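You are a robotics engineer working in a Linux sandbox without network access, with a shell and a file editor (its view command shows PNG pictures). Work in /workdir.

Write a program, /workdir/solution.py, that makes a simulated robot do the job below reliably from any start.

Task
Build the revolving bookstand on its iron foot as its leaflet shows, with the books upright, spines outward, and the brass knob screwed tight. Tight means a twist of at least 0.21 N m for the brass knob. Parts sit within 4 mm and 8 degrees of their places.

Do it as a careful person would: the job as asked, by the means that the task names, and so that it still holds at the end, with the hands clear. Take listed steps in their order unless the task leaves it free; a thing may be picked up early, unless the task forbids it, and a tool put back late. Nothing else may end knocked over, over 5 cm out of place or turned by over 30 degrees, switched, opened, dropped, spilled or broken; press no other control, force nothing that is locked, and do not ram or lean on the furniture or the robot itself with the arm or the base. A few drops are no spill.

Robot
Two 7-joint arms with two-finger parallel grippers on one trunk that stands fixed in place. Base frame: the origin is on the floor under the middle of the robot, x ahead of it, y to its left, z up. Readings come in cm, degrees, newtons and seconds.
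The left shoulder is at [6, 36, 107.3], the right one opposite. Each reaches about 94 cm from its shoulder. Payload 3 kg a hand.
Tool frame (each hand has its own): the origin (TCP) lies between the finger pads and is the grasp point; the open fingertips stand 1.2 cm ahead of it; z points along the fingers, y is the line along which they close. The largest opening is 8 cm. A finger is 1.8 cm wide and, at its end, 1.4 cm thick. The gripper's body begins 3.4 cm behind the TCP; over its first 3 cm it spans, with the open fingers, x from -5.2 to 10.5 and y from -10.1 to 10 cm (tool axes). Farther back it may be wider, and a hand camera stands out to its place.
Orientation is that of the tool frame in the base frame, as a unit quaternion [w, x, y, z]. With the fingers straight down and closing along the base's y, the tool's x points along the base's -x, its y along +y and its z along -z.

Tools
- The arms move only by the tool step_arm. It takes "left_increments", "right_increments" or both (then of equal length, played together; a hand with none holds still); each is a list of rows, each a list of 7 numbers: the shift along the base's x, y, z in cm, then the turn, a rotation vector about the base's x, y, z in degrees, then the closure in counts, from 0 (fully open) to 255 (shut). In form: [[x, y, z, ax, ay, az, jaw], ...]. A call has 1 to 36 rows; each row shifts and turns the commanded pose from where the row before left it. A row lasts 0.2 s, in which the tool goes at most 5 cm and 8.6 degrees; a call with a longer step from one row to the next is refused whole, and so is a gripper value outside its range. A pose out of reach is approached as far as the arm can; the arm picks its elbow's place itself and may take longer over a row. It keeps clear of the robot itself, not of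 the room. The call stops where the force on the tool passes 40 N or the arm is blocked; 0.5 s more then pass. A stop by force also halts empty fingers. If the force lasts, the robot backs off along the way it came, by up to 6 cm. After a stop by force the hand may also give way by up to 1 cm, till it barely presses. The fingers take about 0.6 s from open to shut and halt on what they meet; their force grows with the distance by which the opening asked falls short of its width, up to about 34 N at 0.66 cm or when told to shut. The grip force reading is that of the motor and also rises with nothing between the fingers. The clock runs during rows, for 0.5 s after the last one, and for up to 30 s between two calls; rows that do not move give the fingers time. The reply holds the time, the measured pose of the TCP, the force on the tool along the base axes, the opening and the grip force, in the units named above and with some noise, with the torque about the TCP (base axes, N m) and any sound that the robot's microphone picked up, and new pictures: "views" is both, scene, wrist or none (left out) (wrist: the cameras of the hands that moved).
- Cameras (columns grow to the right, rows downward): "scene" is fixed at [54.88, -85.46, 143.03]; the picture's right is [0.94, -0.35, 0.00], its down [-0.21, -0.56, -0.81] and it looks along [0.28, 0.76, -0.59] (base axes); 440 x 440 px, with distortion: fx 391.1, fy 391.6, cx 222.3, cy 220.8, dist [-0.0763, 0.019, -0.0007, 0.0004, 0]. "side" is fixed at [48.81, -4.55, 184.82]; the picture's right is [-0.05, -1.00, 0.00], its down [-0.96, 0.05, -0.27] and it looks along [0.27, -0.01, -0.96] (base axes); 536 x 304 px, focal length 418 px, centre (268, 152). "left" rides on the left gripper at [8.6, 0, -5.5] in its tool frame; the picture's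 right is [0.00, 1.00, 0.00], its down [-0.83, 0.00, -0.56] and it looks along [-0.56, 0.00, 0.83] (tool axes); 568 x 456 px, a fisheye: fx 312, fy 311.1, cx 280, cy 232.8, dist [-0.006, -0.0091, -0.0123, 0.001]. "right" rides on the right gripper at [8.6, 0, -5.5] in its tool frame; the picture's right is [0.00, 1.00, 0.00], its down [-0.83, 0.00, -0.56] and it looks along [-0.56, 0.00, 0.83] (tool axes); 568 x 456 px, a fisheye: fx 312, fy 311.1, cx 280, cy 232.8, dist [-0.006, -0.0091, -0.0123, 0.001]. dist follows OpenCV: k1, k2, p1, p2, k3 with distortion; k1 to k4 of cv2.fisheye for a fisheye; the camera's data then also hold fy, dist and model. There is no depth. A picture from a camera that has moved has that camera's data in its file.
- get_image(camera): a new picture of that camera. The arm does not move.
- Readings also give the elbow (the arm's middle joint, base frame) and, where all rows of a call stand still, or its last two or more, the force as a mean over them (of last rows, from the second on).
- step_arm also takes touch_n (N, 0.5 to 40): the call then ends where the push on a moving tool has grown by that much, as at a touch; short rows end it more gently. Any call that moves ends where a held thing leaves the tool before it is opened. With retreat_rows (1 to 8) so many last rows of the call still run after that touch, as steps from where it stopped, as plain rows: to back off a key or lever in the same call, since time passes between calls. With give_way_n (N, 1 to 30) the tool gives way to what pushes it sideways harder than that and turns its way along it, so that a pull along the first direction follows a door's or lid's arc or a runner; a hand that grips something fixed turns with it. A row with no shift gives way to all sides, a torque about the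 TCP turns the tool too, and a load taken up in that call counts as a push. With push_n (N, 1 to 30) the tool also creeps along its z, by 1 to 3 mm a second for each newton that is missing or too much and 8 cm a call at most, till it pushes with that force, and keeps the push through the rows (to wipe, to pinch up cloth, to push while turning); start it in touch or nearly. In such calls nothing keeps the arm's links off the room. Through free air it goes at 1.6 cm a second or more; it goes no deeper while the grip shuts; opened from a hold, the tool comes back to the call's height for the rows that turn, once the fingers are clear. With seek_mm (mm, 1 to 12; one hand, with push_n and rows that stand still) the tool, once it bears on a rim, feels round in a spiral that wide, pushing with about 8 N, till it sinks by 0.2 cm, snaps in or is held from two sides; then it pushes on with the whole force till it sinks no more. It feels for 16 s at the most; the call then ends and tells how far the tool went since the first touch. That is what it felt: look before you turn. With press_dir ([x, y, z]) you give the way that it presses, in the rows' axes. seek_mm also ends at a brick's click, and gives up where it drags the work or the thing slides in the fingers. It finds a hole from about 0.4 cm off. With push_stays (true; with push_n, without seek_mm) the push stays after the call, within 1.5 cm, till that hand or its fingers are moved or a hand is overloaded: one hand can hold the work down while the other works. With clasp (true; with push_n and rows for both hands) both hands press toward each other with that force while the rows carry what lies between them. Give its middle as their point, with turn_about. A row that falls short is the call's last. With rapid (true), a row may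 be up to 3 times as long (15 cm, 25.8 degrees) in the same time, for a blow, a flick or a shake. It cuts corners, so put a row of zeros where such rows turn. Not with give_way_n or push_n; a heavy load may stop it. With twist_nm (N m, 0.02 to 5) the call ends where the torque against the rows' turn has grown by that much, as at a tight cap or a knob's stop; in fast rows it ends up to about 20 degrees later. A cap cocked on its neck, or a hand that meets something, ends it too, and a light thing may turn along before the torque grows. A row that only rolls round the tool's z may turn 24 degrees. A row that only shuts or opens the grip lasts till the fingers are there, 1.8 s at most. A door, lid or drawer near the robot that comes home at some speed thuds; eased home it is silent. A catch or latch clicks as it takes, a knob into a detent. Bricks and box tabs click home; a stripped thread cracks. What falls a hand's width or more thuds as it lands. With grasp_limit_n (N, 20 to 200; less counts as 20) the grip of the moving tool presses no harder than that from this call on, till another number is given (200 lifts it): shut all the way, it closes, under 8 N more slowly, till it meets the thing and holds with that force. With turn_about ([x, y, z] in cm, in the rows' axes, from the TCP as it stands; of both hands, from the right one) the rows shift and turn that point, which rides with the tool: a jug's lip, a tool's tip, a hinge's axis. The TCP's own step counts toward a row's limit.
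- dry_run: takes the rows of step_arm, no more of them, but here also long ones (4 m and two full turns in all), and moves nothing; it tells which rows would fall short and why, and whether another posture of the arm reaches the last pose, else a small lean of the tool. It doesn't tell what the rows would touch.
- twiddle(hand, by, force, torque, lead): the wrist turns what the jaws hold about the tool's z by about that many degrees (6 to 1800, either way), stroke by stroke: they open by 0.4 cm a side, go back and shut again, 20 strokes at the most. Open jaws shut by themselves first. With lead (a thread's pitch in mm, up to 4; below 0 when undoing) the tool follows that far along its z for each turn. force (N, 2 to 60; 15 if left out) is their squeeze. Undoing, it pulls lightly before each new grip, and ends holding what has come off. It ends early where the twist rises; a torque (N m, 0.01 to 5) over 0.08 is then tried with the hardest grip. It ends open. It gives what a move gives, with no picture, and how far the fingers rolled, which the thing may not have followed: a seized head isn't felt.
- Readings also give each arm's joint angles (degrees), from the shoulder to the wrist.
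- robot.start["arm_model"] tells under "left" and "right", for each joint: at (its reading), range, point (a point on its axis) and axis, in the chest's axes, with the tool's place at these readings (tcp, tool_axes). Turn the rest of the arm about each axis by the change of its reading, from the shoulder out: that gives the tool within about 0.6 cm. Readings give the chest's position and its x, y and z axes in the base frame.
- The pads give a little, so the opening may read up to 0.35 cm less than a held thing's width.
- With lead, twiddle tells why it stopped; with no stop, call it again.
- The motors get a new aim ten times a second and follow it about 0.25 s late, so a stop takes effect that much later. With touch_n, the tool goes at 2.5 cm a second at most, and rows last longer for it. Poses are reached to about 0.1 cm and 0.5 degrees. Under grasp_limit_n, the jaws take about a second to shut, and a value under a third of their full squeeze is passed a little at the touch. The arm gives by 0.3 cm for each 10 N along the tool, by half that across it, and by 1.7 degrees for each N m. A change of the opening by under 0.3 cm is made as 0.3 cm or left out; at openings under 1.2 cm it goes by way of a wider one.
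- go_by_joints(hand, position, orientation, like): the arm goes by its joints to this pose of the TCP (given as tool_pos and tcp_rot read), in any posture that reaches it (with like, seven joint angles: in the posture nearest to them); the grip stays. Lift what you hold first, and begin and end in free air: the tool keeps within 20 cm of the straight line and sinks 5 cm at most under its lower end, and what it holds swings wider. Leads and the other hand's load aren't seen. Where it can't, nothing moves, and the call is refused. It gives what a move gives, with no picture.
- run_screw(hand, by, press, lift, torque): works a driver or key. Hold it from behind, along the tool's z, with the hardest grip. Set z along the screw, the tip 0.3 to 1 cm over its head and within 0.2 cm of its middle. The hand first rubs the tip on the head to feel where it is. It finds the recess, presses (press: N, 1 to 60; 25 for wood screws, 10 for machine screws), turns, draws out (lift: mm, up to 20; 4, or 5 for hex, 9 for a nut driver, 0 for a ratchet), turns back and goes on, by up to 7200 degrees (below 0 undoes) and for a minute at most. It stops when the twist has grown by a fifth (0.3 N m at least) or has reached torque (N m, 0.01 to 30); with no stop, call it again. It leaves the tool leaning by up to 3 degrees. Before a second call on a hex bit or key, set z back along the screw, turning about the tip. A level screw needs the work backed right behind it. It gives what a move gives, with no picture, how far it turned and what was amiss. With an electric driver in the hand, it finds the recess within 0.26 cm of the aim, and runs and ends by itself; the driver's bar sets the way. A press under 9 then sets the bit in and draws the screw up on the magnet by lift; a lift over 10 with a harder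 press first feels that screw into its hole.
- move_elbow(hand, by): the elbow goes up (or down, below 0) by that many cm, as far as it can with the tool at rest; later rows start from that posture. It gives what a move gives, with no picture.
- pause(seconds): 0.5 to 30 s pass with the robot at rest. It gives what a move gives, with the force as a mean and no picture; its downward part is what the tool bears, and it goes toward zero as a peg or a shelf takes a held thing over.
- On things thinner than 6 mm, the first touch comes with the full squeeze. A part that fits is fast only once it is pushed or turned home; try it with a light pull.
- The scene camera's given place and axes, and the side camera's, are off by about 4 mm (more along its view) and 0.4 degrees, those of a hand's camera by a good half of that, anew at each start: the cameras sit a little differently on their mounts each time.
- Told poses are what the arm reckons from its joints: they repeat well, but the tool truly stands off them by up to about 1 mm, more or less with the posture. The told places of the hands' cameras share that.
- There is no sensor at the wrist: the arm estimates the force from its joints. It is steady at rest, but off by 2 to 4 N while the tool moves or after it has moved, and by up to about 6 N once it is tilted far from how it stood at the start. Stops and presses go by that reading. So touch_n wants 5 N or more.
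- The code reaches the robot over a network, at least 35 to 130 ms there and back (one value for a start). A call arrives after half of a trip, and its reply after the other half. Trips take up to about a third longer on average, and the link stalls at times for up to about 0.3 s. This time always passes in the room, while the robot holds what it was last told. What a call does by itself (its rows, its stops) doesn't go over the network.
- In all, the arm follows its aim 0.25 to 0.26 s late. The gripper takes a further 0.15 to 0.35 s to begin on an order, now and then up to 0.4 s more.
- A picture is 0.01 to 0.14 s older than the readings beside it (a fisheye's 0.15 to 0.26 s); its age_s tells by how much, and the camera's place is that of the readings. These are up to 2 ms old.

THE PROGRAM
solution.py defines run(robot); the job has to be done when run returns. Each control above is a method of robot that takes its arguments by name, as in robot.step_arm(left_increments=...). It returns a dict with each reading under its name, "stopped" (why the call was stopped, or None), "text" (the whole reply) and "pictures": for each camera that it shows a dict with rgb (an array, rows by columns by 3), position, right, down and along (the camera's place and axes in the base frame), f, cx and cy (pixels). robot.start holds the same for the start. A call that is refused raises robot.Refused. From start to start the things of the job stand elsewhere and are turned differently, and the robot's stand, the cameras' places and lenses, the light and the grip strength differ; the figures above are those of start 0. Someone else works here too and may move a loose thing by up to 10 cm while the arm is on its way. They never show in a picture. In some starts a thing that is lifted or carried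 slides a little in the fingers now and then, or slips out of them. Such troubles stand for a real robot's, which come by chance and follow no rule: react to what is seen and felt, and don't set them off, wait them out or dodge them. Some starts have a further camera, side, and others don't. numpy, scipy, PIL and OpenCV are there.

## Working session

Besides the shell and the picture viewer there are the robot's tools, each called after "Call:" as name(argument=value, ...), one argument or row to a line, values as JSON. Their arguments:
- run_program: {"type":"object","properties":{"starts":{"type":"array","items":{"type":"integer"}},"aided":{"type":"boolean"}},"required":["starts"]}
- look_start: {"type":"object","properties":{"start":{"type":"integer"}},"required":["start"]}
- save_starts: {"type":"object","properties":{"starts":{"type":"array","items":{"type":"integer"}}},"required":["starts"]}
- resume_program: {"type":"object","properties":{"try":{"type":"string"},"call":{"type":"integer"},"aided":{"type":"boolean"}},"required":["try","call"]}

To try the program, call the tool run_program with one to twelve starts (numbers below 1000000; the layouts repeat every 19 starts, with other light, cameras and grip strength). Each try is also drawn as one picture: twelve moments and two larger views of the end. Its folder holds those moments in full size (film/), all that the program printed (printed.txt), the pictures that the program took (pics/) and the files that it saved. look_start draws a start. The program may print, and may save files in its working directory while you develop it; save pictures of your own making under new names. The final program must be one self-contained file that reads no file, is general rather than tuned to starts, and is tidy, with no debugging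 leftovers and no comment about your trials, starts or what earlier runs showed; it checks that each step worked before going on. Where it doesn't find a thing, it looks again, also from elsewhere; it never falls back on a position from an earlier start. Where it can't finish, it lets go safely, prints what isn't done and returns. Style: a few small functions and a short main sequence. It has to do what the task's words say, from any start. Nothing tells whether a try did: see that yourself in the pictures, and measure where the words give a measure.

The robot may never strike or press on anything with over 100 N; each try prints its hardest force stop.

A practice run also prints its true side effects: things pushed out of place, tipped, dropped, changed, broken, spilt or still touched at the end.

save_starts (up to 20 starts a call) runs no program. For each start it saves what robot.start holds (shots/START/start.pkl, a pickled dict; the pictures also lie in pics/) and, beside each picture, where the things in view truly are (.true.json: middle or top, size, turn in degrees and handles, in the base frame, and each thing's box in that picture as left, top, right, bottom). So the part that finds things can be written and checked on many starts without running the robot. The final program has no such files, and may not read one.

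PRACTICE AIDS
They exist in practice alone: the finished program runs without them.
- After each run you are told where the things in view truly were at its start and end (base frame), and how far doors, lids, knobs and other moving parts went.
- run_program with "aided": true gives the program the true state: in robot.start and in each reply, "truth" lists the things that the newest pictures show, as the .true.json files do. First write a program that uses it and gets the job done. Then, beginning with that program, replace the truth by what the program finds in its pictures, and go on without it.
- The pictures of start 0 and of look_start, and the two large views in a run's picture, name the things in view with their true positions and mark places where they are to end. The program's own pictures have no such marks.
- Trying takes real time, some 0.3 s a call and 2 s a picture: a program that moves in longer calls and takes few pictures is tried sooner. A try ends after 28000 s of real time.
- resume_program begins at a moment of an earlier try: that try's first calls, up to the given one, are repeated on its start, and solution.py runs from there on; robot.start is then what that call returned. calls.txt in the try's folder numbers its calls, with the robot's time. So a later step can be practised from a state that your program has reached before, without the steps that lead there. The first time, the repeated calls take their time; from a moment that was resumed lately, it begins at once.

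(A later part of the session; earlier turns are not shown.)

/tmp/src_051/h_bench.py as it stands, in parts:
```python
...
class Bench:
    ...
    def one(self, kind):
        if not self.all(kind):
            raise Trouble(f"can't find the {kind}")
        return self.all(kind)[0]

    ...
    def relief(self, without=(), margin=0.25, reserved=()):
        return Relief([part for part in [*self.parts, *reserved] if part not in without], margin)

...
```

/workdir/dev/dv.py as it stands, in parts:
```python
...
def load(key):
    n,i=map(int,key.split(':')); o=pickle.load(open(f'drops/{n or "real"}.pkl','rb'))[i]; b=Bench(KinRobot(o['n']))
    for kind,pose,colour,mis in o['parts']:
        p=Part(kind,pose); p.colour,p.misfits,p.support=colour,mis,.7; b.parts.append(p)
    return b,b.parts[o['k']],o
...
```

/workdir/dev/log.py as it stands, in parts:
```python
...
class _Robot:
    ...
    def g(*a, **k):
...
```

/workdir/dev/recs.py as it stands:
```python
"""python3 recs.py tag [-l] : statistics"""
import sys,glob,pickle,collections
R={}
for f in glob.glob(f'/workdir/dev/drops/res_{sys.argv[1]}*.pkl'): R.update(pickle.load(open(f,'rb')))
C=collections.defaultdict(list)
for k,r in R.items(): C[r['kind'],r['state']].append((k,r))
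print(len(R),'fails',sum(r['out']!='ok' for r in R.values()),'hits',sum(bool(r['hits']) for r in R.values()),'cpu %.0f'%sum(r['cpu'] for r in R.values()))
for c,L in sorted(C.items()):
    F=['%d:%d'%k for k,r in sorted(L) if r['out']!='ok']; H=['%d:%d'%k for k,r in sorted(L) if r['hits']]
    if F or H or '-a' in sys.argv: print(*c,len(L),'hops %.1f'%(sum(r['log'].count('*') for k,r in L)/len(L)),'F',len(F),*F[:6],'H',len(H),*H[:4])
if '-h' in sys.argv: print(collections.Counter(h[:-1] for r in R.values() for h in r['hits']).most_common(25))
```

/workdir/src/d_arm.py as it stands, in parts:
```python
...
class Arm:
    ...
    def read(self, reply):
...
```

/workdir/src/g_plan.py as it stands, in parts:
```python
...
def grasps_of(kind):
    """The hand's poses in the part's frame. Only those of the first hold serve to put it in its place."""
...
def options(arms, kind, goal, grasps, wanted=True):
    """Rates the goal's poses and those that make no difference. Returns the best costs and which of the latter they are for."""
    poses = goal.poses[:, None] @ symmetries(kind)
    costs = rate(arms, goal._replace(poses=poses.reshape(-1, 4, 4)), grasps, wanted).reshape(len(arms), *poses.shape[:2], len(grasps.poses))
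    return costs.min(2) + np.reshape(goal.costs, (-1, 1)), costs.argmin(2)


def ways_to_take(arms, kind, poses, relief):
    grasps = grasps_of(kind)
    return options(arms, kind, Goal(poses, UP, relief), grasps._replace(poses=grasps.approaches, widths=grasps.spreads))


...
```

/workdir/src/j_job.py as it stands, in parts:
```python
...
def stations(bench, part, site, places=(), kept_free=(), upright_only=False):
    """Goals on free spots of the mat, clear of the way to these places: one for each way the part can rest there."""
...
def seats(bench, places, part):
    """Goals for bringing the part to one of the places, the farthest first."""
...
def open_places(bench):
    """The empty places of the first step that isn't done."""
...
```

```bash
cd /workdir/dev; cat > rall.sh <<'E'
#!/bin/sh
# rall.sh tag [selectors]
cd /workdir/dev; t=$1; shift; rm -f drops/res_$t?.pkl; export OMP_NUM_THREADS=1
(timeout ${T:-570} python3 rec.py ${t}0 "$@" half0 & timeout ${T:-570} python3 rec.py ${t}1 "$@" half1; wait) 2>&1 | tail -4; python3 recs.py $t -h | cut -c1-700
E
sh rall.sh b
```

```text
524 fails 110 hits 43 cpu 1128
book flat 11 hops 2.9 F 0 H 4 39:28 47:18 49:19 54:10
book flat-near 17 hops 3.2 F 0 H 3 38:24 42:4 55:14
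book lean 3 hops 1.0 F 1 45:15 H 1 53:22
book off 22 hops 0.0 F 22 39:19 39:22 40:7 44:1 44:4 46:7 H 0
book off-near 5 hops 0.0 F 5 40:16 42:13 44:19 47:24 49:8 H 0
divider flat 28 hops 2.4 F 2 38:28 45:17 H 5 38:1 40:15 40:23 44:12
divider flat-high-near 4 hops 3.5 F 1 51:0 H 0
divider flat-near 14 hops 3.1 F 2 42:1 44:0 H 4 38:18 46:24 46:28 54:12
divider lean 14 hops 1.6 F 3 43:24 49:21 52:0 H 3 45:28 48:13 53:14
divider lean-high-near 4 hops 2.2 F 0 H 1 56:2
divider lean-near 14 hops 3.4 F 1 48:28 H 2 45:8 51:8
divider off 1 hops 0.0 F 1 39:20 H 0
divider up-high-near 14 hops 0.9 F 2 47:13 53:0 H 0
knob flat 1 hops 3.0 F 0 H 1 42:24
knob lean-high-near 1 hops 3.0 F 0 H 1 55:8
post flat 31 hops 3.0 F 20 38:14 38:16 41:1 41:19 41:27 42:19 H 3 42:7 43:13 46:11
post flat-high-near 2 hops 2.0 F 1 43:15 H 2 43:15 48:23
post flat-near 45 hops 4.5 F 38 38:0 38:9 38:17 38:27 39:21 40:0 H 8 38:7 38:17 41:0 42:21
post lean 7 hops 1.3 F 0 H 1 41:8
post lean-near 7 hops 4.4 F 5 39:29 43:23 54:20 55:12 55:20 H 2 47:21 54:20
post off 2 hops 0.0 F 2 47:28 53:11 H 0
post off-near 2 hops 0.0 F 2 48:2 54:3 H 0
shelf up-high 1 hops 1.0 F 0 H 1 45:4
top lean 1 hops 1.0 F 1 50:7 H 0
top lean-near 7 hops 1.1 F 1 39:25 H 1 44:16
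[(('set_down', 'hand', 'mat'), 18), (('carry', 'unreachable', 'roll'), 16), (('set_down', 'hand', 'book'), 7), (('pick', 'unreachable', 'roll'), 6), (('carry', 'load', 'post', 'shelf'), 5), (('carry', 'load', 'post', 'book'), 4), (('carry', 'load', 'post', 'foot'), 2), (('carry', 'load', 'post', 'divider'), 2), (('drag', 'hand', 'divider'), 2), (('pick', 'hand', 'book'), 2), (('pick', 'hand', 'divider'), 2), (('carry', 'hand', 'book'), 1), (('drag', 'hand', 'book'), 1), (('drag', 'hand', 'mat'), 1), (('drag', 'unreachable', 'roll'), 1), (('release', 'hand', 'book'), 1), (('carry', 'load', 'shelf', 'foot'), 1), (('insert', 'unreachable', 'roll'), 1), (('release', 'unreachable', 'roll'), 1), (
```

```bash
cd /workdir/dev; OMP_NUM_THREADS=1 python3 rec.py -e x 38:14 38:16 41:1 41:19 41:27 42:19 38:0 38:9 38:17 38:27 | cut -c1-200; python3 - <<'E'
import pickle,numpy as np
for n in range(38,57):
    for i,o in enumerate(pickle.load(open(f'drops/{n}.pkl','rb'))):
        k,p=o['parts'][o['k']][:2]
        if p[0,3]<55 or p[2,3]<73: print('%d:%d'%(n,i),k[:2],o['held'][:3,3].round().astype(int),p[:2,3].round().astype(int),o['doing'][:5],end='; ')
E
```

```text
38:14 post flat FAIL no way to take  ..Rboo:aside Rboo:aside 2s
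38:16 post flat FAIL no way to take  ..Rboo:aside *pos:drag9 2s
41:1 post flat FAIL no way to take  pos:drag13 Rboo:aside 2s
41:19 post flat FAIL Not in place: p Rboo:aside *pos:drag3 *pos:drag3 Rboo:aside *pos:drag9 .Rboo:aside Rboo:aside *pos:drag3 *pos:drag3 *pos:drag3 *pos:drag6 *pos:drag3 *pos:drag3 *pos:drag6 *pos:dra
41:27 post flat FAIL Not in place: p ...Rboo:aside *pos:drag3 Rboo:aside *pos:drag3 Rboo:aside(15) *pos:drag9 *pos:drag3 *pos:drag3 *pos:drag3 *pos:drag6 *pos:drag3 *pos:drag9 *pos:drag3 *pos:drag3 *p
42:19 post flat FAIL Not in place: p ..Rboo:aside *pos:drag3 Rboo:aside *pos:drag3 Rboo:aside *pos:drag3 *pos:drag3 *pos:drag3 *pos:drag3 *pos:drag3 *pos:drag3 *pos:drag6 *pos:drag6 *pos:drag3 *pos:dr
38:0 post flat-near FAIL no way to take  Rboo:aside *pos:drag3 2s
38:9 post flat-near FAIL no way to take  Rboo:aside *pos:drag3 2s
38:17 post flat-near FAIL Not in place: p Rboo:aside Rboo:aside pos:drag13 pos:drag3 pos:drag3 *pos:drag3 *pos:drag3 *pos:drag3 *pos:drag3 *pos:drag3 *pos:drag3 *pos:drag3 *pos:drag6 *pos:drag6 *pos:d
38:27 post flat-near FAIL Not in place: p Rboo:aside *pos:drag3 pos:drag13 pos:drag6 pos:drag6 pos:drag3 pos:drag3 *pos:drag3 *pos:drag3 *pos:drag3 *pos:drag3 *pos:drag3 *pos:drag3 *pos:drag6 *pos:dra
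39:19 bo [53 -5 77] [52 -4] carry; 39:20 di [65  6 80] [52 -3] carry; 39:22 bo [60 10 83] [46  9] carry; 40:7 bo [59  5 79] [47  4] carry; 40:16 bo [ 59 -11  77] [48 -8] carry; 42:13 bo [55 -4 77] [50 -2] carry; 44:1 bo [61 -6 83] [46 -9] carry; 44:4 bo [61 -7 81] [47 -8] carry; 44:19 bo [60  9 79] [48  5] slide; 46:7 bo [55  2 79] [48  7] carry; 47:23 bo [58 -6 79] [49 -7] carry; 47:24 bo [61 -8 79] [50 -5] carry; 47:28 po [58  1 79] [52 -1] carry; 47:29 bo [58 -3 77] [47 -7] carry; 48:2 po [58 -1 79] [52  4] carry; 48:16 bo [63 -3 88] [50 15] carry; 48:18 bo [60 -5 79] [50 -5] slide; 48:21 bo [56 -8 79] [49 -6] carry; 49:6 bo [55  6 77] [50  7] carry; 49:8 bo [59 -5 77] [48 -4] carry; 49:29 bo [56  6 77] [50  7] carry; 50:6 bo [57  4 77] [50  3] carry; 51:4 bo [59  6 79] [47  5] carry; 52:14 bo [54 -5 77] [50 -4] carry; 52:17 bo [58 18 77] [48 21] carry; 52:19 bo [ 57 -16  77] [ 48 -18] carry; 52:20 bo [56 -3 77] [50 -2] carry; 52:28 bo [ 57 -11  77] [48 -7] carry; 53:11 po [67  6 78] [52 12] inser; 53:27 bo [56  1 77] [47  7] carry; 54:3 po [58  1 79] [52  0] carry; 55:1 bo [63  7 79] [44 15] slide; 55:17 bo [55 13 78] [55 12] carry; 55:18 bo [55 14 78] [54 13] carry; 56:8 bo [58  0 79] [49  4] carry; 56:23 kn [ 56 -22  75] [ 49 -21] screw; 
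```

View /workdir/v/a.png

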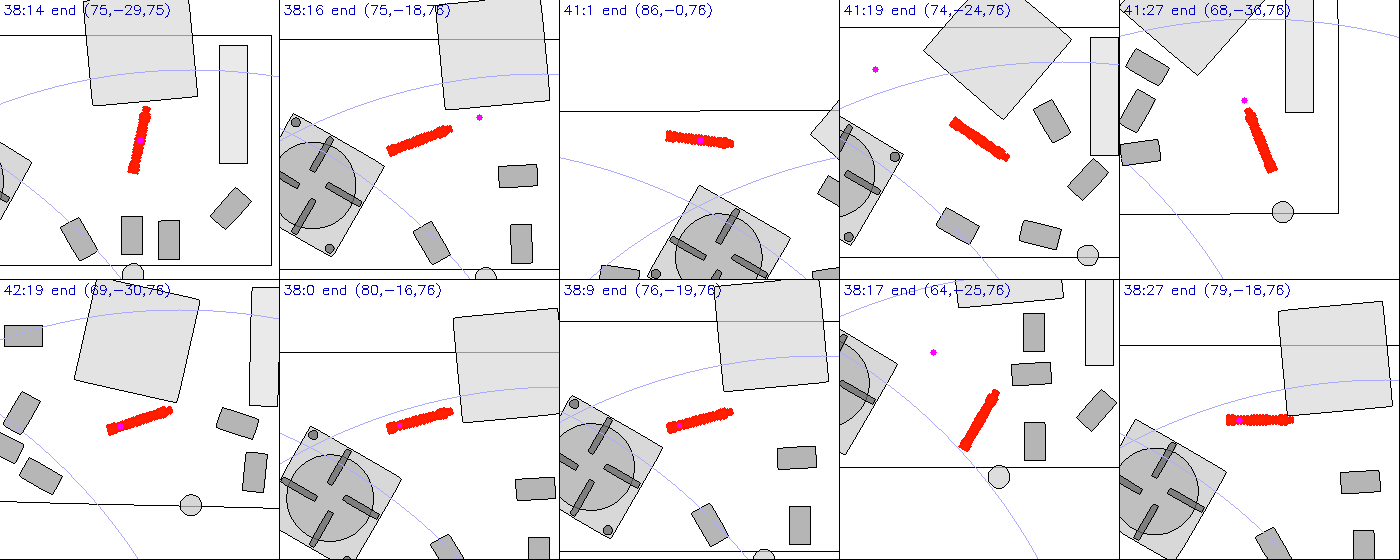

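```bash
cd /workdir/dev; cat > _a.py <<'E'
import sys; sys.argv=['rec.py','x',sys.argv[1]]
exec(open('rec.py').read())
b=R.bench; q=b.fallen; g=grasps_of(q.kind)
def show(c): return [sorted({(float(g.poses[i][2,3]),int(round(np.degrees(np.arctan2(g.poses[i][0,2],-g.poses[i][2,2]))))) for i in np.nonzero(np.isfinite(ca).any(0))[0] if g.poses[i][2,3]>8}) for ca in c]
print('take',show(ways_to_take(b.arms,q.kind,q.pose[None],b.relief([q]))[0]))
for s in seats(b,open_places(b),q): print('seat',s.poses[0,:2,3],show(options(b.arms,q.kind,s,g)[0]))
for s in stations(b,q,b.one('shelf').pose): print('st',len(s.poses),show(options(b.arms,q.kind,s,g)[0]))
E
for k in 38:14 41:27 38:0; do python3 _a.py $k | cut -c1-200; done
```

```text
38:14 post flat FAIL no way to take  ..Rboo:aside Rboo:aside 2s
take [[], []]
seat [ 71.42 -12.02] [[(9.0, -30), (9.0, -15)], [(9.0, -30), (9.0, -15), (9.0, 0), (9.0, 15), (9.0, 30), (9.0, 45), (9.0, 60)]]
st 144 [[(9.0, -90), (9.0, -75), (9.0, 75), (9.0, 90)], [(9.0, -120), (9.0, -105), (9.0, -90), (9.0, -75), (9.0, -60), (9.0, 45), (9.0, 60), (9.0, 75), (9.0, 90), (9.0, 105)]]
41:27 post flat FAIL Not in place: p ...Rboo:aside *pos:drag3 Rboo:aside *pos:drag3 Rboo:aside(15) *pos:drag9 *pos:drag3 *pos:drag3 *pos:drag3 *pos:drag6 *pos:drag3 *pos:drag9 *pos:drag3 *pos:drag3 *p
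take [[], []]
seat [ 71.42 -12.02] [[(9.0, -30), (9.0, -15)], [(9.0, -30), (9.0, -15), (9.0, 0), (9.0, 15), (9.0, 30), (9.0, 45)]]
st 139 [[(9.0, -120), (9.0, -105), (9.0, -90), (9.0, -75), (9.0, 45), (9.0, 60), (9.0, 75), (9.0, 90), (9.0, 105)], [(9.0, -120), (9.0, -105), (9.0, -90), (9.0, -75), (9.0, -60), (9.0, 30), (9.0, 45),
38:0 post flat-near FAIL no way to take  Rboo:aside *pos:drag3 2s
take [[], []]
seat [ 71.42 -12.02] [[(9.0, -30), (9.0, -15)], [(9.0, -30), (9.0, -15), (9.0, 0), (9.0, 15), (9.0, 30), (9.0, 45), (9.0, 60)]]
st 132 [[(9.0, -90), (9.0, -75), (9.0, 75), (9.0, 90)], [(9.0, -120), (9.0, -90), (9.0, -75), (9.0, -60), (9.0, 45), (9.0, 60), (9.0, 75), (9.0, 90), (9.0, 105)]]
```

```bash
cd /workdir && wc -l src/* dev/*.py
```

```text
    92 src/a_base.py
   167 src/b_shapes.py
   276 src/c_vision.py
   126 src/d_arm.py
    79 src/e_books.py
   148 src/f_find.py
   215 src/g_plan.py
   235 src/h_bench.py
   220 src/i_hands.py
   255 src/j_job.py
     7 dev/_a.py
    74 dev/ba.py
     9 dev/ba0.py
    47 dev/cam.py
    18 dev/drop.py
    28 dev/dv.py
     9 dev/e1.py
    35 dev/e2.py
    28 dev/e3.py
     9 dev/e4.py
    11 dev/e5.py
    12 dev/e6.py
    15 dev/e7.py
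     8 dev/e8.py
    22 dev/e9.py
    11 dev/k1.py
    11 dev/k2.py
    13 dev/k3.py
   109 dev/kin.py
     4 dev/kview.py
    99 dev/log.py
     9 dev/m1.py
    26 dev/m2.py
    11 dev/m3.py
    11 dev/m4.py
    14 dev/m5.py
    13 dev/m6.py
    20 dev/m7.py
    96 dev/meas.py
    15 dev/mont.py
    35 dev/off.py
    12 dev/p1.py
    58 dev/phys.py
     7 dev/pics.py
    72 dev/rec.py
    11 dev/recs.py
    32 dev/rep.py
    23 dev/res.py
    27 dev/resurvey.py
    13 dev/s1.py
    15 dev/s2.py
    16 dev/st.py
     6 dev/sub.py
    18 dev/t1.py
     9 dev/t10.py
     9 dev/t11.py
     8 dev/t12.py
    20 dev/t2.py
     9 dev/t20.py
    10 dev/t21.py
    11 dev/t22.py
     1 dev/t2b.py
    18 dev/t3.py
    25 dev/t4.py
     1 dev/t5.py
    14 dev/t6.py
    17 dev/t7.py
    18 dev/t8.py
    11 dev/t9.py
    16 dev/tp.py
    21 dev/tr.py
    31 dev/watch.py
    18 dev/x1.py
    10 dev/x1a.py
     1 dev/x1b.py
    13 dev/x2.py
    27 dev/x2b.py
    24 dev/x3.py
    16 dev/x4.py
    32 dev/x5.py
    11 dev/x5lib.py
    15 dev/x6.py
    47 dev/xlib.py
  3415 total
```

```bash
cd /workdir && cat src/a_base.py src/b_shapes.py src/d_arm.py
```

```text
"""Build the revolving bookstand with two arms and their hand cameras.

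Lengths are in cm and angles in degrees, in the base frame; poses are 4 x 4 matrices.
"""
import collections
import contextlib
import functools
import itertools

import cv2
import numpy as np
from scipy import linalg, ndimage, optimize, spatial
from scipy.spatial.transform import Rotation


class Trouble(Exception):
    """A step didn't go as planned."""


class Slip(Trouble):
    def __init__(self, part):
        super().__init__(f"the {part} slipped out of the fingers")
        self.part = part


# ---------------------------------------------------------------- geometry

def shift(x=0.0, y=0.0, z=0.0):
    pose = np.eye(4)
    pose[:3, 3] = x, y, z
    return pose


def turn(x=0.0, y=0.0, z=0.0):
    """The pose of a rotation vector."""
    pose = np.eye(4)
    pose[:3, :3] = Rotation.from_rotvec([x, y, z], degrees=True).as_matrix()
    return pose


def spins(step, stop=360):
    return np.array([turn(z=angle) for angle in np.arange(0, stop, step)])


def carry_points(pose, points):
    return points @ np.swapaxes(pose[..., :3, :3], -1, -2) + pose[..., None, :3, 3]


def nudged(pose, step):
    """The pose shifted by step[:3] and turned about its own origin by step[3:]."""
    moved = turn(*step[3:]) @ pose
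    moved[:3, 3] = pose[:3, 3] + step[:3]
    return moved


def step_between(start, end):
    spin = Rotation.from_matrix(end[:3, :3] @ start[:3, :3].T)
    return np.r_[end[:3, 3] - start[:3, 3], spin.as_rotvec(degrees=True)]


def length(vectors):
    return np.linalg.norm(vectors, axis=-1)


def unit(vectors):
    return vectors / np.maximum(length(vectors), 1e-9)[..., None]


def dot(a, b):
    return np.sum(a * b, axis=-1)


def wrap(angle, period=360):
    return (angle + period / 2) % period - period / 2


def tilt_of(pose):
    return np.degrees(np.arccos(np.clip(pose[..., 2, 2], -1, 1)))


def yaw_of(pose):
    return np.degrees(np.arctan2(pose[..., 1, 0] - pose[..., 0, 1], pose[..., 0, 0] + pose[..., 1, 1]))


UP = np.array([0.0, 0.0, 1.0])
FINGERS_DOWN = np.diag([-1.0, 1.0, -1.0, 1.0])
inverse = np.linalg.inv


def hand_pose(x, y, z, yaw=0.0, pitch=0.0):
    """Fingers down and the camera looking towards yaw; pitch leans the fingertips that way too."""
    return shift(x, y, z) @ turn(z=yaw) @ turn(y=-pitch) @ FINGERS_DOWN


# ---------------------------------------------------------------- shapes

TABLE, MAT, BASKET, TABLE_BACK = 74.05, 74.9, 84.0, 95.3
ROUND = np.array([(np.cos(a), np.sin(a)) for a in np.radians(np.arange(0, 360, 15))])
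SPIRAL = np.array([np.sqrt(index) * ROUND[9 * index % 24] for index in range(14)])
SQUARE = np.array([(1, 1), (-1, 1), (-1, -1), (1, -1)], float)


def patch(xs, ys, zs):
    return np.stack(np.meshgrid(xs, ys, zs), -1).reshape(-1, 3).astype(float)


def box_points(middle, half, spacing):
    """Points all over the faces of a box."""
    grid = patch(*(np.linspace(-h, h, int(2 * h / spacing) + 2) for h in half))
    return middle + grid[(np.abs(grid) >= half).any(1)]


def inside(points, boxes, margin=0.0):
    x, y, z = np.moveaxis(points, -1, 0)
    return np.any([(abs(x - middle[0]) < half[0] + margin) & (abs(y - middle[1]) < half[1] + margin)
                   & (abs(z - middle[2]) < half[2] + margin) for middle, half in boxes], 0)


class Shape:
    """A part's edges, points on its surface, and boxes inside it that hide what lies behind.

    A body is an outline, scaled by a profile of (size, height) from bottom to top. A line is a further
    edge, with the normals of the faces beside it. The part looks the same after each turn by period."""

    def __init__(self, period, bodies, lines=(), only_lines=False):
        self.period, self.edges, self.cloud, self.cores = period, [], [], []
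        for outline, profile in bodies:
            self.add_body(outline, np.array([(0, profile[0][1]), *profile, (0, profile[-1][1])], float))
        if only_lines:
            self.edges.clear()
        for line in lines:
            self.add_edge(*np.array(line, float), True)
        self.points, self.tangents, self.one_face, self.other_face, self.sharp, self.weights = (
            np.array(column) for column in zip(*self.edges))
        self.cloud, self.cores = np.vstack(self.cloud), np.array(self.cores)
        self.height, self.radius = self.cloud[:, 2].max(), length(self.cloud - self.cloud.mean(0)).max()
        self.sparse = self.cloud[np.unique(np.round(self.cloud / 0.6), axis=0, return_index=True)[1]]
        self.inner = np.vstack([middle + patch(*(np.linspace(-h, h, int(4 * h) + 4)[1:-1] for h in half))
                                for middle, half in self.cores])
        self.flips = np.array([np.eye(4), turn(z=180), *(shift(z=self.height) @ [turn(x=180), turn(y=180)])])

    def add_edge(self, start, end, one_face, other_face, sharp=False):
        span = length(end - start)
        count = int(np.ceil(span / 0.6))
        for share in (np.arange(count) + 0.5) / max(count, 1):
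            self.edges.append((start + share * (end - start), unit(end - start), one_face, other_face,
                               sharp or one_face @ other_face < 0.6, span / count))

    def add_body(self, outline, profile):
        mesh = np.array([np.c_[size * outline, np.full(len(outline), z)] for size, z in profile])
        ahead = np.roll(mesh, -1, 1)
        faces = unit(np.cross(ahead[1:] - mesh[:-1], mesh[1:] - ahead[:-1]))
        for i, k in np.ndindex(faces.shape[:2]):
            if i:
                self.add_edge(mesh[i, k], ahead[i, k], faces[i - 1, k], faces[i, k])
            if profile[i + 1, 1] > profile[i, 1]:
                self.add_edge(mesh[i, k], mesh[i + 1, k], faces[i, k - 1], faces[i, k])
            quad = np.array([[mesh[i, k], ahead[i, k]], [mesh[i + 1, k], ahead[i + 1, k]]])
            across, along = (int(length(np.diff(quad, axis=axis)).max() / 0.22) + 2 for axis in (1, 0))
            self.cloud.append(np.linspace(*np.linspace(quad[:, 0], quad[:, 1], across, axis=1), along).reshape(-1, 3))
        inner = outline.max(0) * (1 if len(outline) == 4 else 0.68)
        for (size, low), (next_size, high) in zip(profile, profile[1:]):
            if high > low + 0.3:
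                self.cores.append([(0, 0, (low + high) / 2), (*inner * min(size, next_size), (high - low) / 2)])

    def outline(self, pose, eye):
        """Points, tangents and lengths of the edges that face the eye."""
        sight = carry_points(inverse(pose), eye[None]) - self.points
        one, other = dot(self.one_face, sight) > 0, dot(self.other_face, sight) > 0
        shown = np.where(self.sharp, one | other, one != other)
        return carry_points(pose, self.points[shown]), self.tangents[shown] @ pose[:3, :3].T, self.weights[shown]

    def resting(self, pose, floor=MAT):
        return shift(z=floor - pose[2, 3] - (self.cloud @ pose[2, :3]).min()) @ pose


def rim(outline, height):
    """The lines round a hole."""
    corners = np.c_[outline, np.full(len(outline), height)]
    return [(start, end, UP, UP) for start, end in zip(corners, np.roll(corners, -1, 0))]


def slab(width, thickness, height, *lines):
    return Shape(180, [(SQUARE * [width / 2, thickness / 2], [(1, 0), (1, height)])], *lines)


QUARTERS, RACK = spins(90), (-6.45, -2.15, 2.15, 6.45)
SOCKETS = [line for quarter in QUARTERS for outline in (SQUARE * [2.85, 0.44] + [4.5, 1.1], ROUND * 0.41 + 6.6)
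           for line in rim(outline @ quarter[:2, :2].T, 1.38)]
SHAPES = {
    "table": Shape(180, [(SQUARE, [(1, -1), (1, 0)])], rim(SQUARE * [21, 48.5], 0)),
    "mat": slab(32.8, 81.9, MAT - TABLE),
    "divider rack": slab(16.9, 7.6, 1.25, [line for x in RACK for line in rim(SQUARE * [0.48, 2.9] + [x, 0], 1.25)]),
    "post rack": slab(16.9, 4, 1.33, [line for x in RACK for line in rim(ROUND * 0.46 + [x, 0], 1.33)]),
    "shelf": Shape(90, [(SQUARE, [(7.48, 0), (7.48, 1.38), (1.48, 1.38), (1.48, 10), (0.88, 10), (0.88, 11.75), (0.74, 12)]),
                        (ROUND, [(0.38, 12), (0.38, 13.35)])], SOCKETS),
    "top": Shape(90, [(SQUARE, [(7.48, 0), (7.48, 0.78), (1.98, 0.78), (1.98, 2.16)])], rim(SQUARE * 0.95, 2.16)),
    "foot": Shape(0, [(ROUND, [(6.18, 0), (6.18, 0.5), (4.53, 1.75), (4.53, 2), (0.58, 2), (0.58, 4.85), (0.4, 5.08)])]),
    "stand": slab(16.8, 16.8, 10.8),
    "mouth": slab(7.8, 5.6, 1),
    "clearing": slab(20, 20, 1),
    "book": slab(5.45, 2.95, 7.6),
    "divider": slab(5.55, 0.78, 9.46),
    "post": Shape(0, [(ROUND, [(0.3, 0), (0.39, 0.1), (0.39, 0.9), (0.64, 0.9), (0.64, 1.8), (0.51, 2.1), (0.62, 4.6),
                               (0.52, 8.15), (0.64, 8.45), (0.64, 9.4)])]),
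    "knob": Shape(0, [(ROUND, [(1.49, 0), (1.49, 1.4), (0.65, 1.69), (0.58, 2.16), (0.85, 2.74), (0.71, 3.1), (0.16, 3.56)])]),
}


def hand_boxes(opening):
    """The hand as boxes (middle, half size) in its tool frame."""
    boxes = [[(0, 0, -7), (2.1, 10.3, 3.6)], [(-3.7, 0, -6.7), (1.6, 2, 2.1)], [(8.95, 0, -6.9), (1.75, 1.3, 1.95)],
             [(0, 0, -15), (4.6, 4.6, 4.5)]]
    for side in (1, -1):
        for out, z, half in ((0.75, 0.2, (0.9, 0.75, 1.02)), (1.4, -1.4, (1, 0.8, 0.6)), (1.75, -2.7, (1.1, 0.95, 0.7))):
            boxes.append([(0, side * (opening / 2 + out), z), half])
    return np.array(boxes)


class Part:
    def __init__(self, kind, pose):
        self.kind, self.shape, self.pose, self.colour = kind, SHAPES[kind], pose, None
        self.support, self.seen, self.misfits = 0.0, 0.0, np.zeros((4, 4))

    def __str__(self):
        return f"{self.colour} {self.kind}" if self.colour else self.kind

    def twin(self, pose=None):
        twin = Part(self.kind, self.pose if pose is None else pose)
        twin.shape = self.shape
        return twin

    def middle(self):
        return self.pose[:3, 3] + self.pose[:3, 2] * self.shape.height / 2

    def cloud(self):
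        return carry_points(self.pose, self.shape.cloud)

    def overlaps(self, other):
        """Whether the two would be inside each other."""
        small, large = sorted((self, other), key=lambda part: len(part.shape.inner))
        points = carry_points(inverse(large.pose) @ small.pose, small.shape.inner)
        return inside(points, large.shape.cores, 0.4 * (small.kind == large.kind == "post")).mean() > 0.25

    def is_at(self, pose, distance, angle):
        """Whether the part has this pose, or one that looks the same."""
        if length(self.middle() - pose[:3, 3] - pose[:3, 2] * self.shape.height / 2) > distance:
            return False
        turns = inverse(pose) @ self.pose @ symmetries(self.kind)
        return ((tilt_of(turns) < angle) & (np.abs(yaw_of(turns)) < (angle if self.shape.period else 180))).any()


@functools.cache
def symmetries(kind):
    """The changes of a part's pose that make no difference."""
    shape = SHAPES[kind]
    if kind in ("book", "divider"):
        return shape.flips[:1 if kind == "book" else 4]
    return spins(shape.period or 15)


# ---------------------------------------------------------------- arms

class Arm:
    """One arm: where it can go, and moves that keep track of its commanded pose."""

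    UPPER, FORE, FORE_BEND, WRIST_OFFSET, WRIST_TO_TCP = 32.66, 39.28, 12.1, 8.8, 21.04

    def __init__(self, robot, side):
        self.robot, self.side = robot, side
        self.sign = 1 if side == "left" else -1
        model = robot.start["arm_model"][side]
        self.shoulder = np.add(robot.start["chest position"], model["point"][0])
        self.roll_range = model["range"][6]
        self.jaw, self.mount, self.heard = 0, np.eye(4), False
        self.load = self.hold = self.source = None
        self.read(robot.start)
        self.aim = self.pose

    def read(self, reply):
        w, x, y, z = reply[self.side + "_tcp_rot"]
        self.pose = shift(*reply[self.side + "_tool_pos"])
        self.pose[:3, :3] = Rotation.from_quat([x, y, z, w]).as_matrix()
        self.opening = reply[self.side + "_opening"]
        self.wound_up = abs(reply[self.side + "_joint angles"][2]) > 45
        self.stopped = reply["stopped"] or ("out of reach" if "hand out of reach" in reply["text"] else None)
        self.heard |= "heard: thud" in reply["text"]
        if self.load:
            self.load.pose = self.pose @ self.hold

    def links(self, poses):
        """With the elbow up: the wrist as seen from the shoulder, and the ways that the links on either side of it run."""
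        fingers = poses[..., :3, 2]
        flange = poses[..., :3, 3] - self.WRIST_TO_TCP * fingers - self.shoulder
        forearm = unit(flange * [1, 1, 0]) - 0.6 * UP
        for _ in range(4):
            outward = unit(forearm - dot(forearm, fingers)[..., None] * fingers)
            wrist = flange - self.WRIST_OFFSET * outward
            span = length(wrist)
            cosine = (span ** 2 + self.FORE ** 2 - self.UPPER ** 2) / (2 * span * self.FORE)
            slope = np.arcsin(wrist[..., 2] / span) - np.arccos(np.clip(cosine, -1, 1)) - np.radians(self.FORE_BEND)
            forearm = unit(wrist * [1, 1, 0]) * np.cos(slope)[..., None] + UP * np.sin(slope)[..., None]
        return wrist, forearm, outward

    def wrist_points(self, poses):
        """Points under the bulk of the wrist, which hangs low when the hand leans."""
        wrist, forearm, outward = self.links(poses)
        axle = np.cross(outward, poses[..., :3, 2])
        return self.shoulder - 6 * UP + np.stack([wrist + side * axle - back * forearm for side in (-8, 0, 8) for back in (0, 8)], -2)

    def posture(self, poses):
        """The wrist's distance from the shoulder, its bend and its roll."""
        wrist, forearm, outward = self.links(poses)
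        bend = np.degrees(np.arccos(np.clip(dot(forearm, poses[..., :3, 2]), -1, 1)))
        roll = np.degrees(np.arctan2(-dot(outward, poses[..., :3, 1]), -dot(outward, poses[..., :3, 0])))
        middle = np.mean(self.roll_range)
        return length(wrist), bend, middle + wrap(self.sign * roll - middle)

    def reaches(self, poses, reserve=0.7):
        span, bend, roll = self.posture(poses)
        low, high = self.roll_range
        return (span < self.UPPER + self.FORE - reserve) & (bend > 14) & (roll > low + 8) & (roll < high - 8)

    def coordinates(self, pose):
        """Position, lean and yaw of a hand pose, the yaw unwound as the wrist has to take it."""
        upright, (x, y, _) = pose @ FINGERS_DOWN, pose[:3, 3] - self.shoulder
        rolled, middle = np.degrees(np.arctan2(y, x)) + self.sign * np.array([self.posture(pose)[2], np.mean(self.roll_range)])
        rough = rolled if abs(wrap(yaw_of(upright) - rolled)) < 90 else middle
        lean = unit(np.cross(UP, upright[:3, 2]))[:2] * tilt_of(upright)
        return np.r_[pose[:3, 3], lean, rough + wrap(yaw_of(upright) - rough)]

    def between(self, start, end, stride=2.5, pace=7.5):
        """Poses from start to end, a row apart."""
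        first, last = self.coordinates(start), self.coordinates(end)
        count = int(np.ceil(max(length((last - first)[:3]) / stride, length((last - first)[3:]) / pace, 1)))
        steps = np.linspace(first, last, count + 1)[1:]
        leans = Rotation.from_rotvec(steps[:, 3:] * [1, 1, 0], degrees=True)
        poses = np.tile(np.eye(4), (count, 1, 1))
        poses[:, :3, :3] = (leans * Rotation.from_rotvec(steps[:, 3:] * UP, degrees=True)).as_matrix()
        poses[:, :3, 3] = steps[:, :3]
        return poses @ FINGERS_DOWN

    def rows(self, legs, stride, pace):
        rows, last = [], self.aim
        for leg in legs:
            poses = np.reshape(leg, (-1, 4, 4))
            for waypoint in [*poses, poses[-1]]:
                for pose in self.between(last, waypoint, stride, pace):
                    rows.append([*map(float, step_between(last, pose)), self.jaw])
                    last = pose
        return rows, last

    def move(self, *legs, stride=3.5, pace=7.5, **options):
        """Go along the legs, each one pose or several, with a short halt after each; stride and pace
        are a row's longest shift and turn. Tells whether the hand got to the end."""
        rows, end = self.rows(legs or [self.aim], stride, pace)
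        for first in range(0, len(rows), 36):
            self.read(self.robot.step_arm(**{self.side + "_increments": rows[first:first + 36]}, **options))
            if self.stopped:
                break
        off = length(step_between(self.pose, end).reshape(2, 3))
        self.aim = self.pose if self.stopped or (off > (0.12, 0.7)).any() else end
        if self.load and self.opening < 0.3:
            lost, self.load = self.load, None
            raise Slip(lost)
        return not self.stopped and (off < (0.7, 3)).all()

    def go(self, *legs, **options):
        if not self.move(*legs, **options):
            raise Trouble(f"the {self.side} hand didn't get through ({self.stopped})")

    def unwind(self):
        """Bring the elbow back over the shoulder, with the hand where it is."""
        x, y, z, w = Rotation.from_matrix(self.pose[:3, :3]).as_quat().tolist()
        with contextlib.suppress(self.robot.Refused):
            self.read(self.robot.go_by_joints(hand=self.side, position=self.pose[:3, 3].tolist(),
                                              orientation=[w, x, y, z], like=[-16, -18, 0, 140, 0, 58, -16]))
        self.aim = self.pose

    def grip(self, opening):
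        self.jaw = int(np.clip(round(255 * (1 - opening / 8)), 0, 255))
        self.move()

    def view(self):
        return View(self.robot.get_image(camera=self.side)["pictures"][self.side], self)
```

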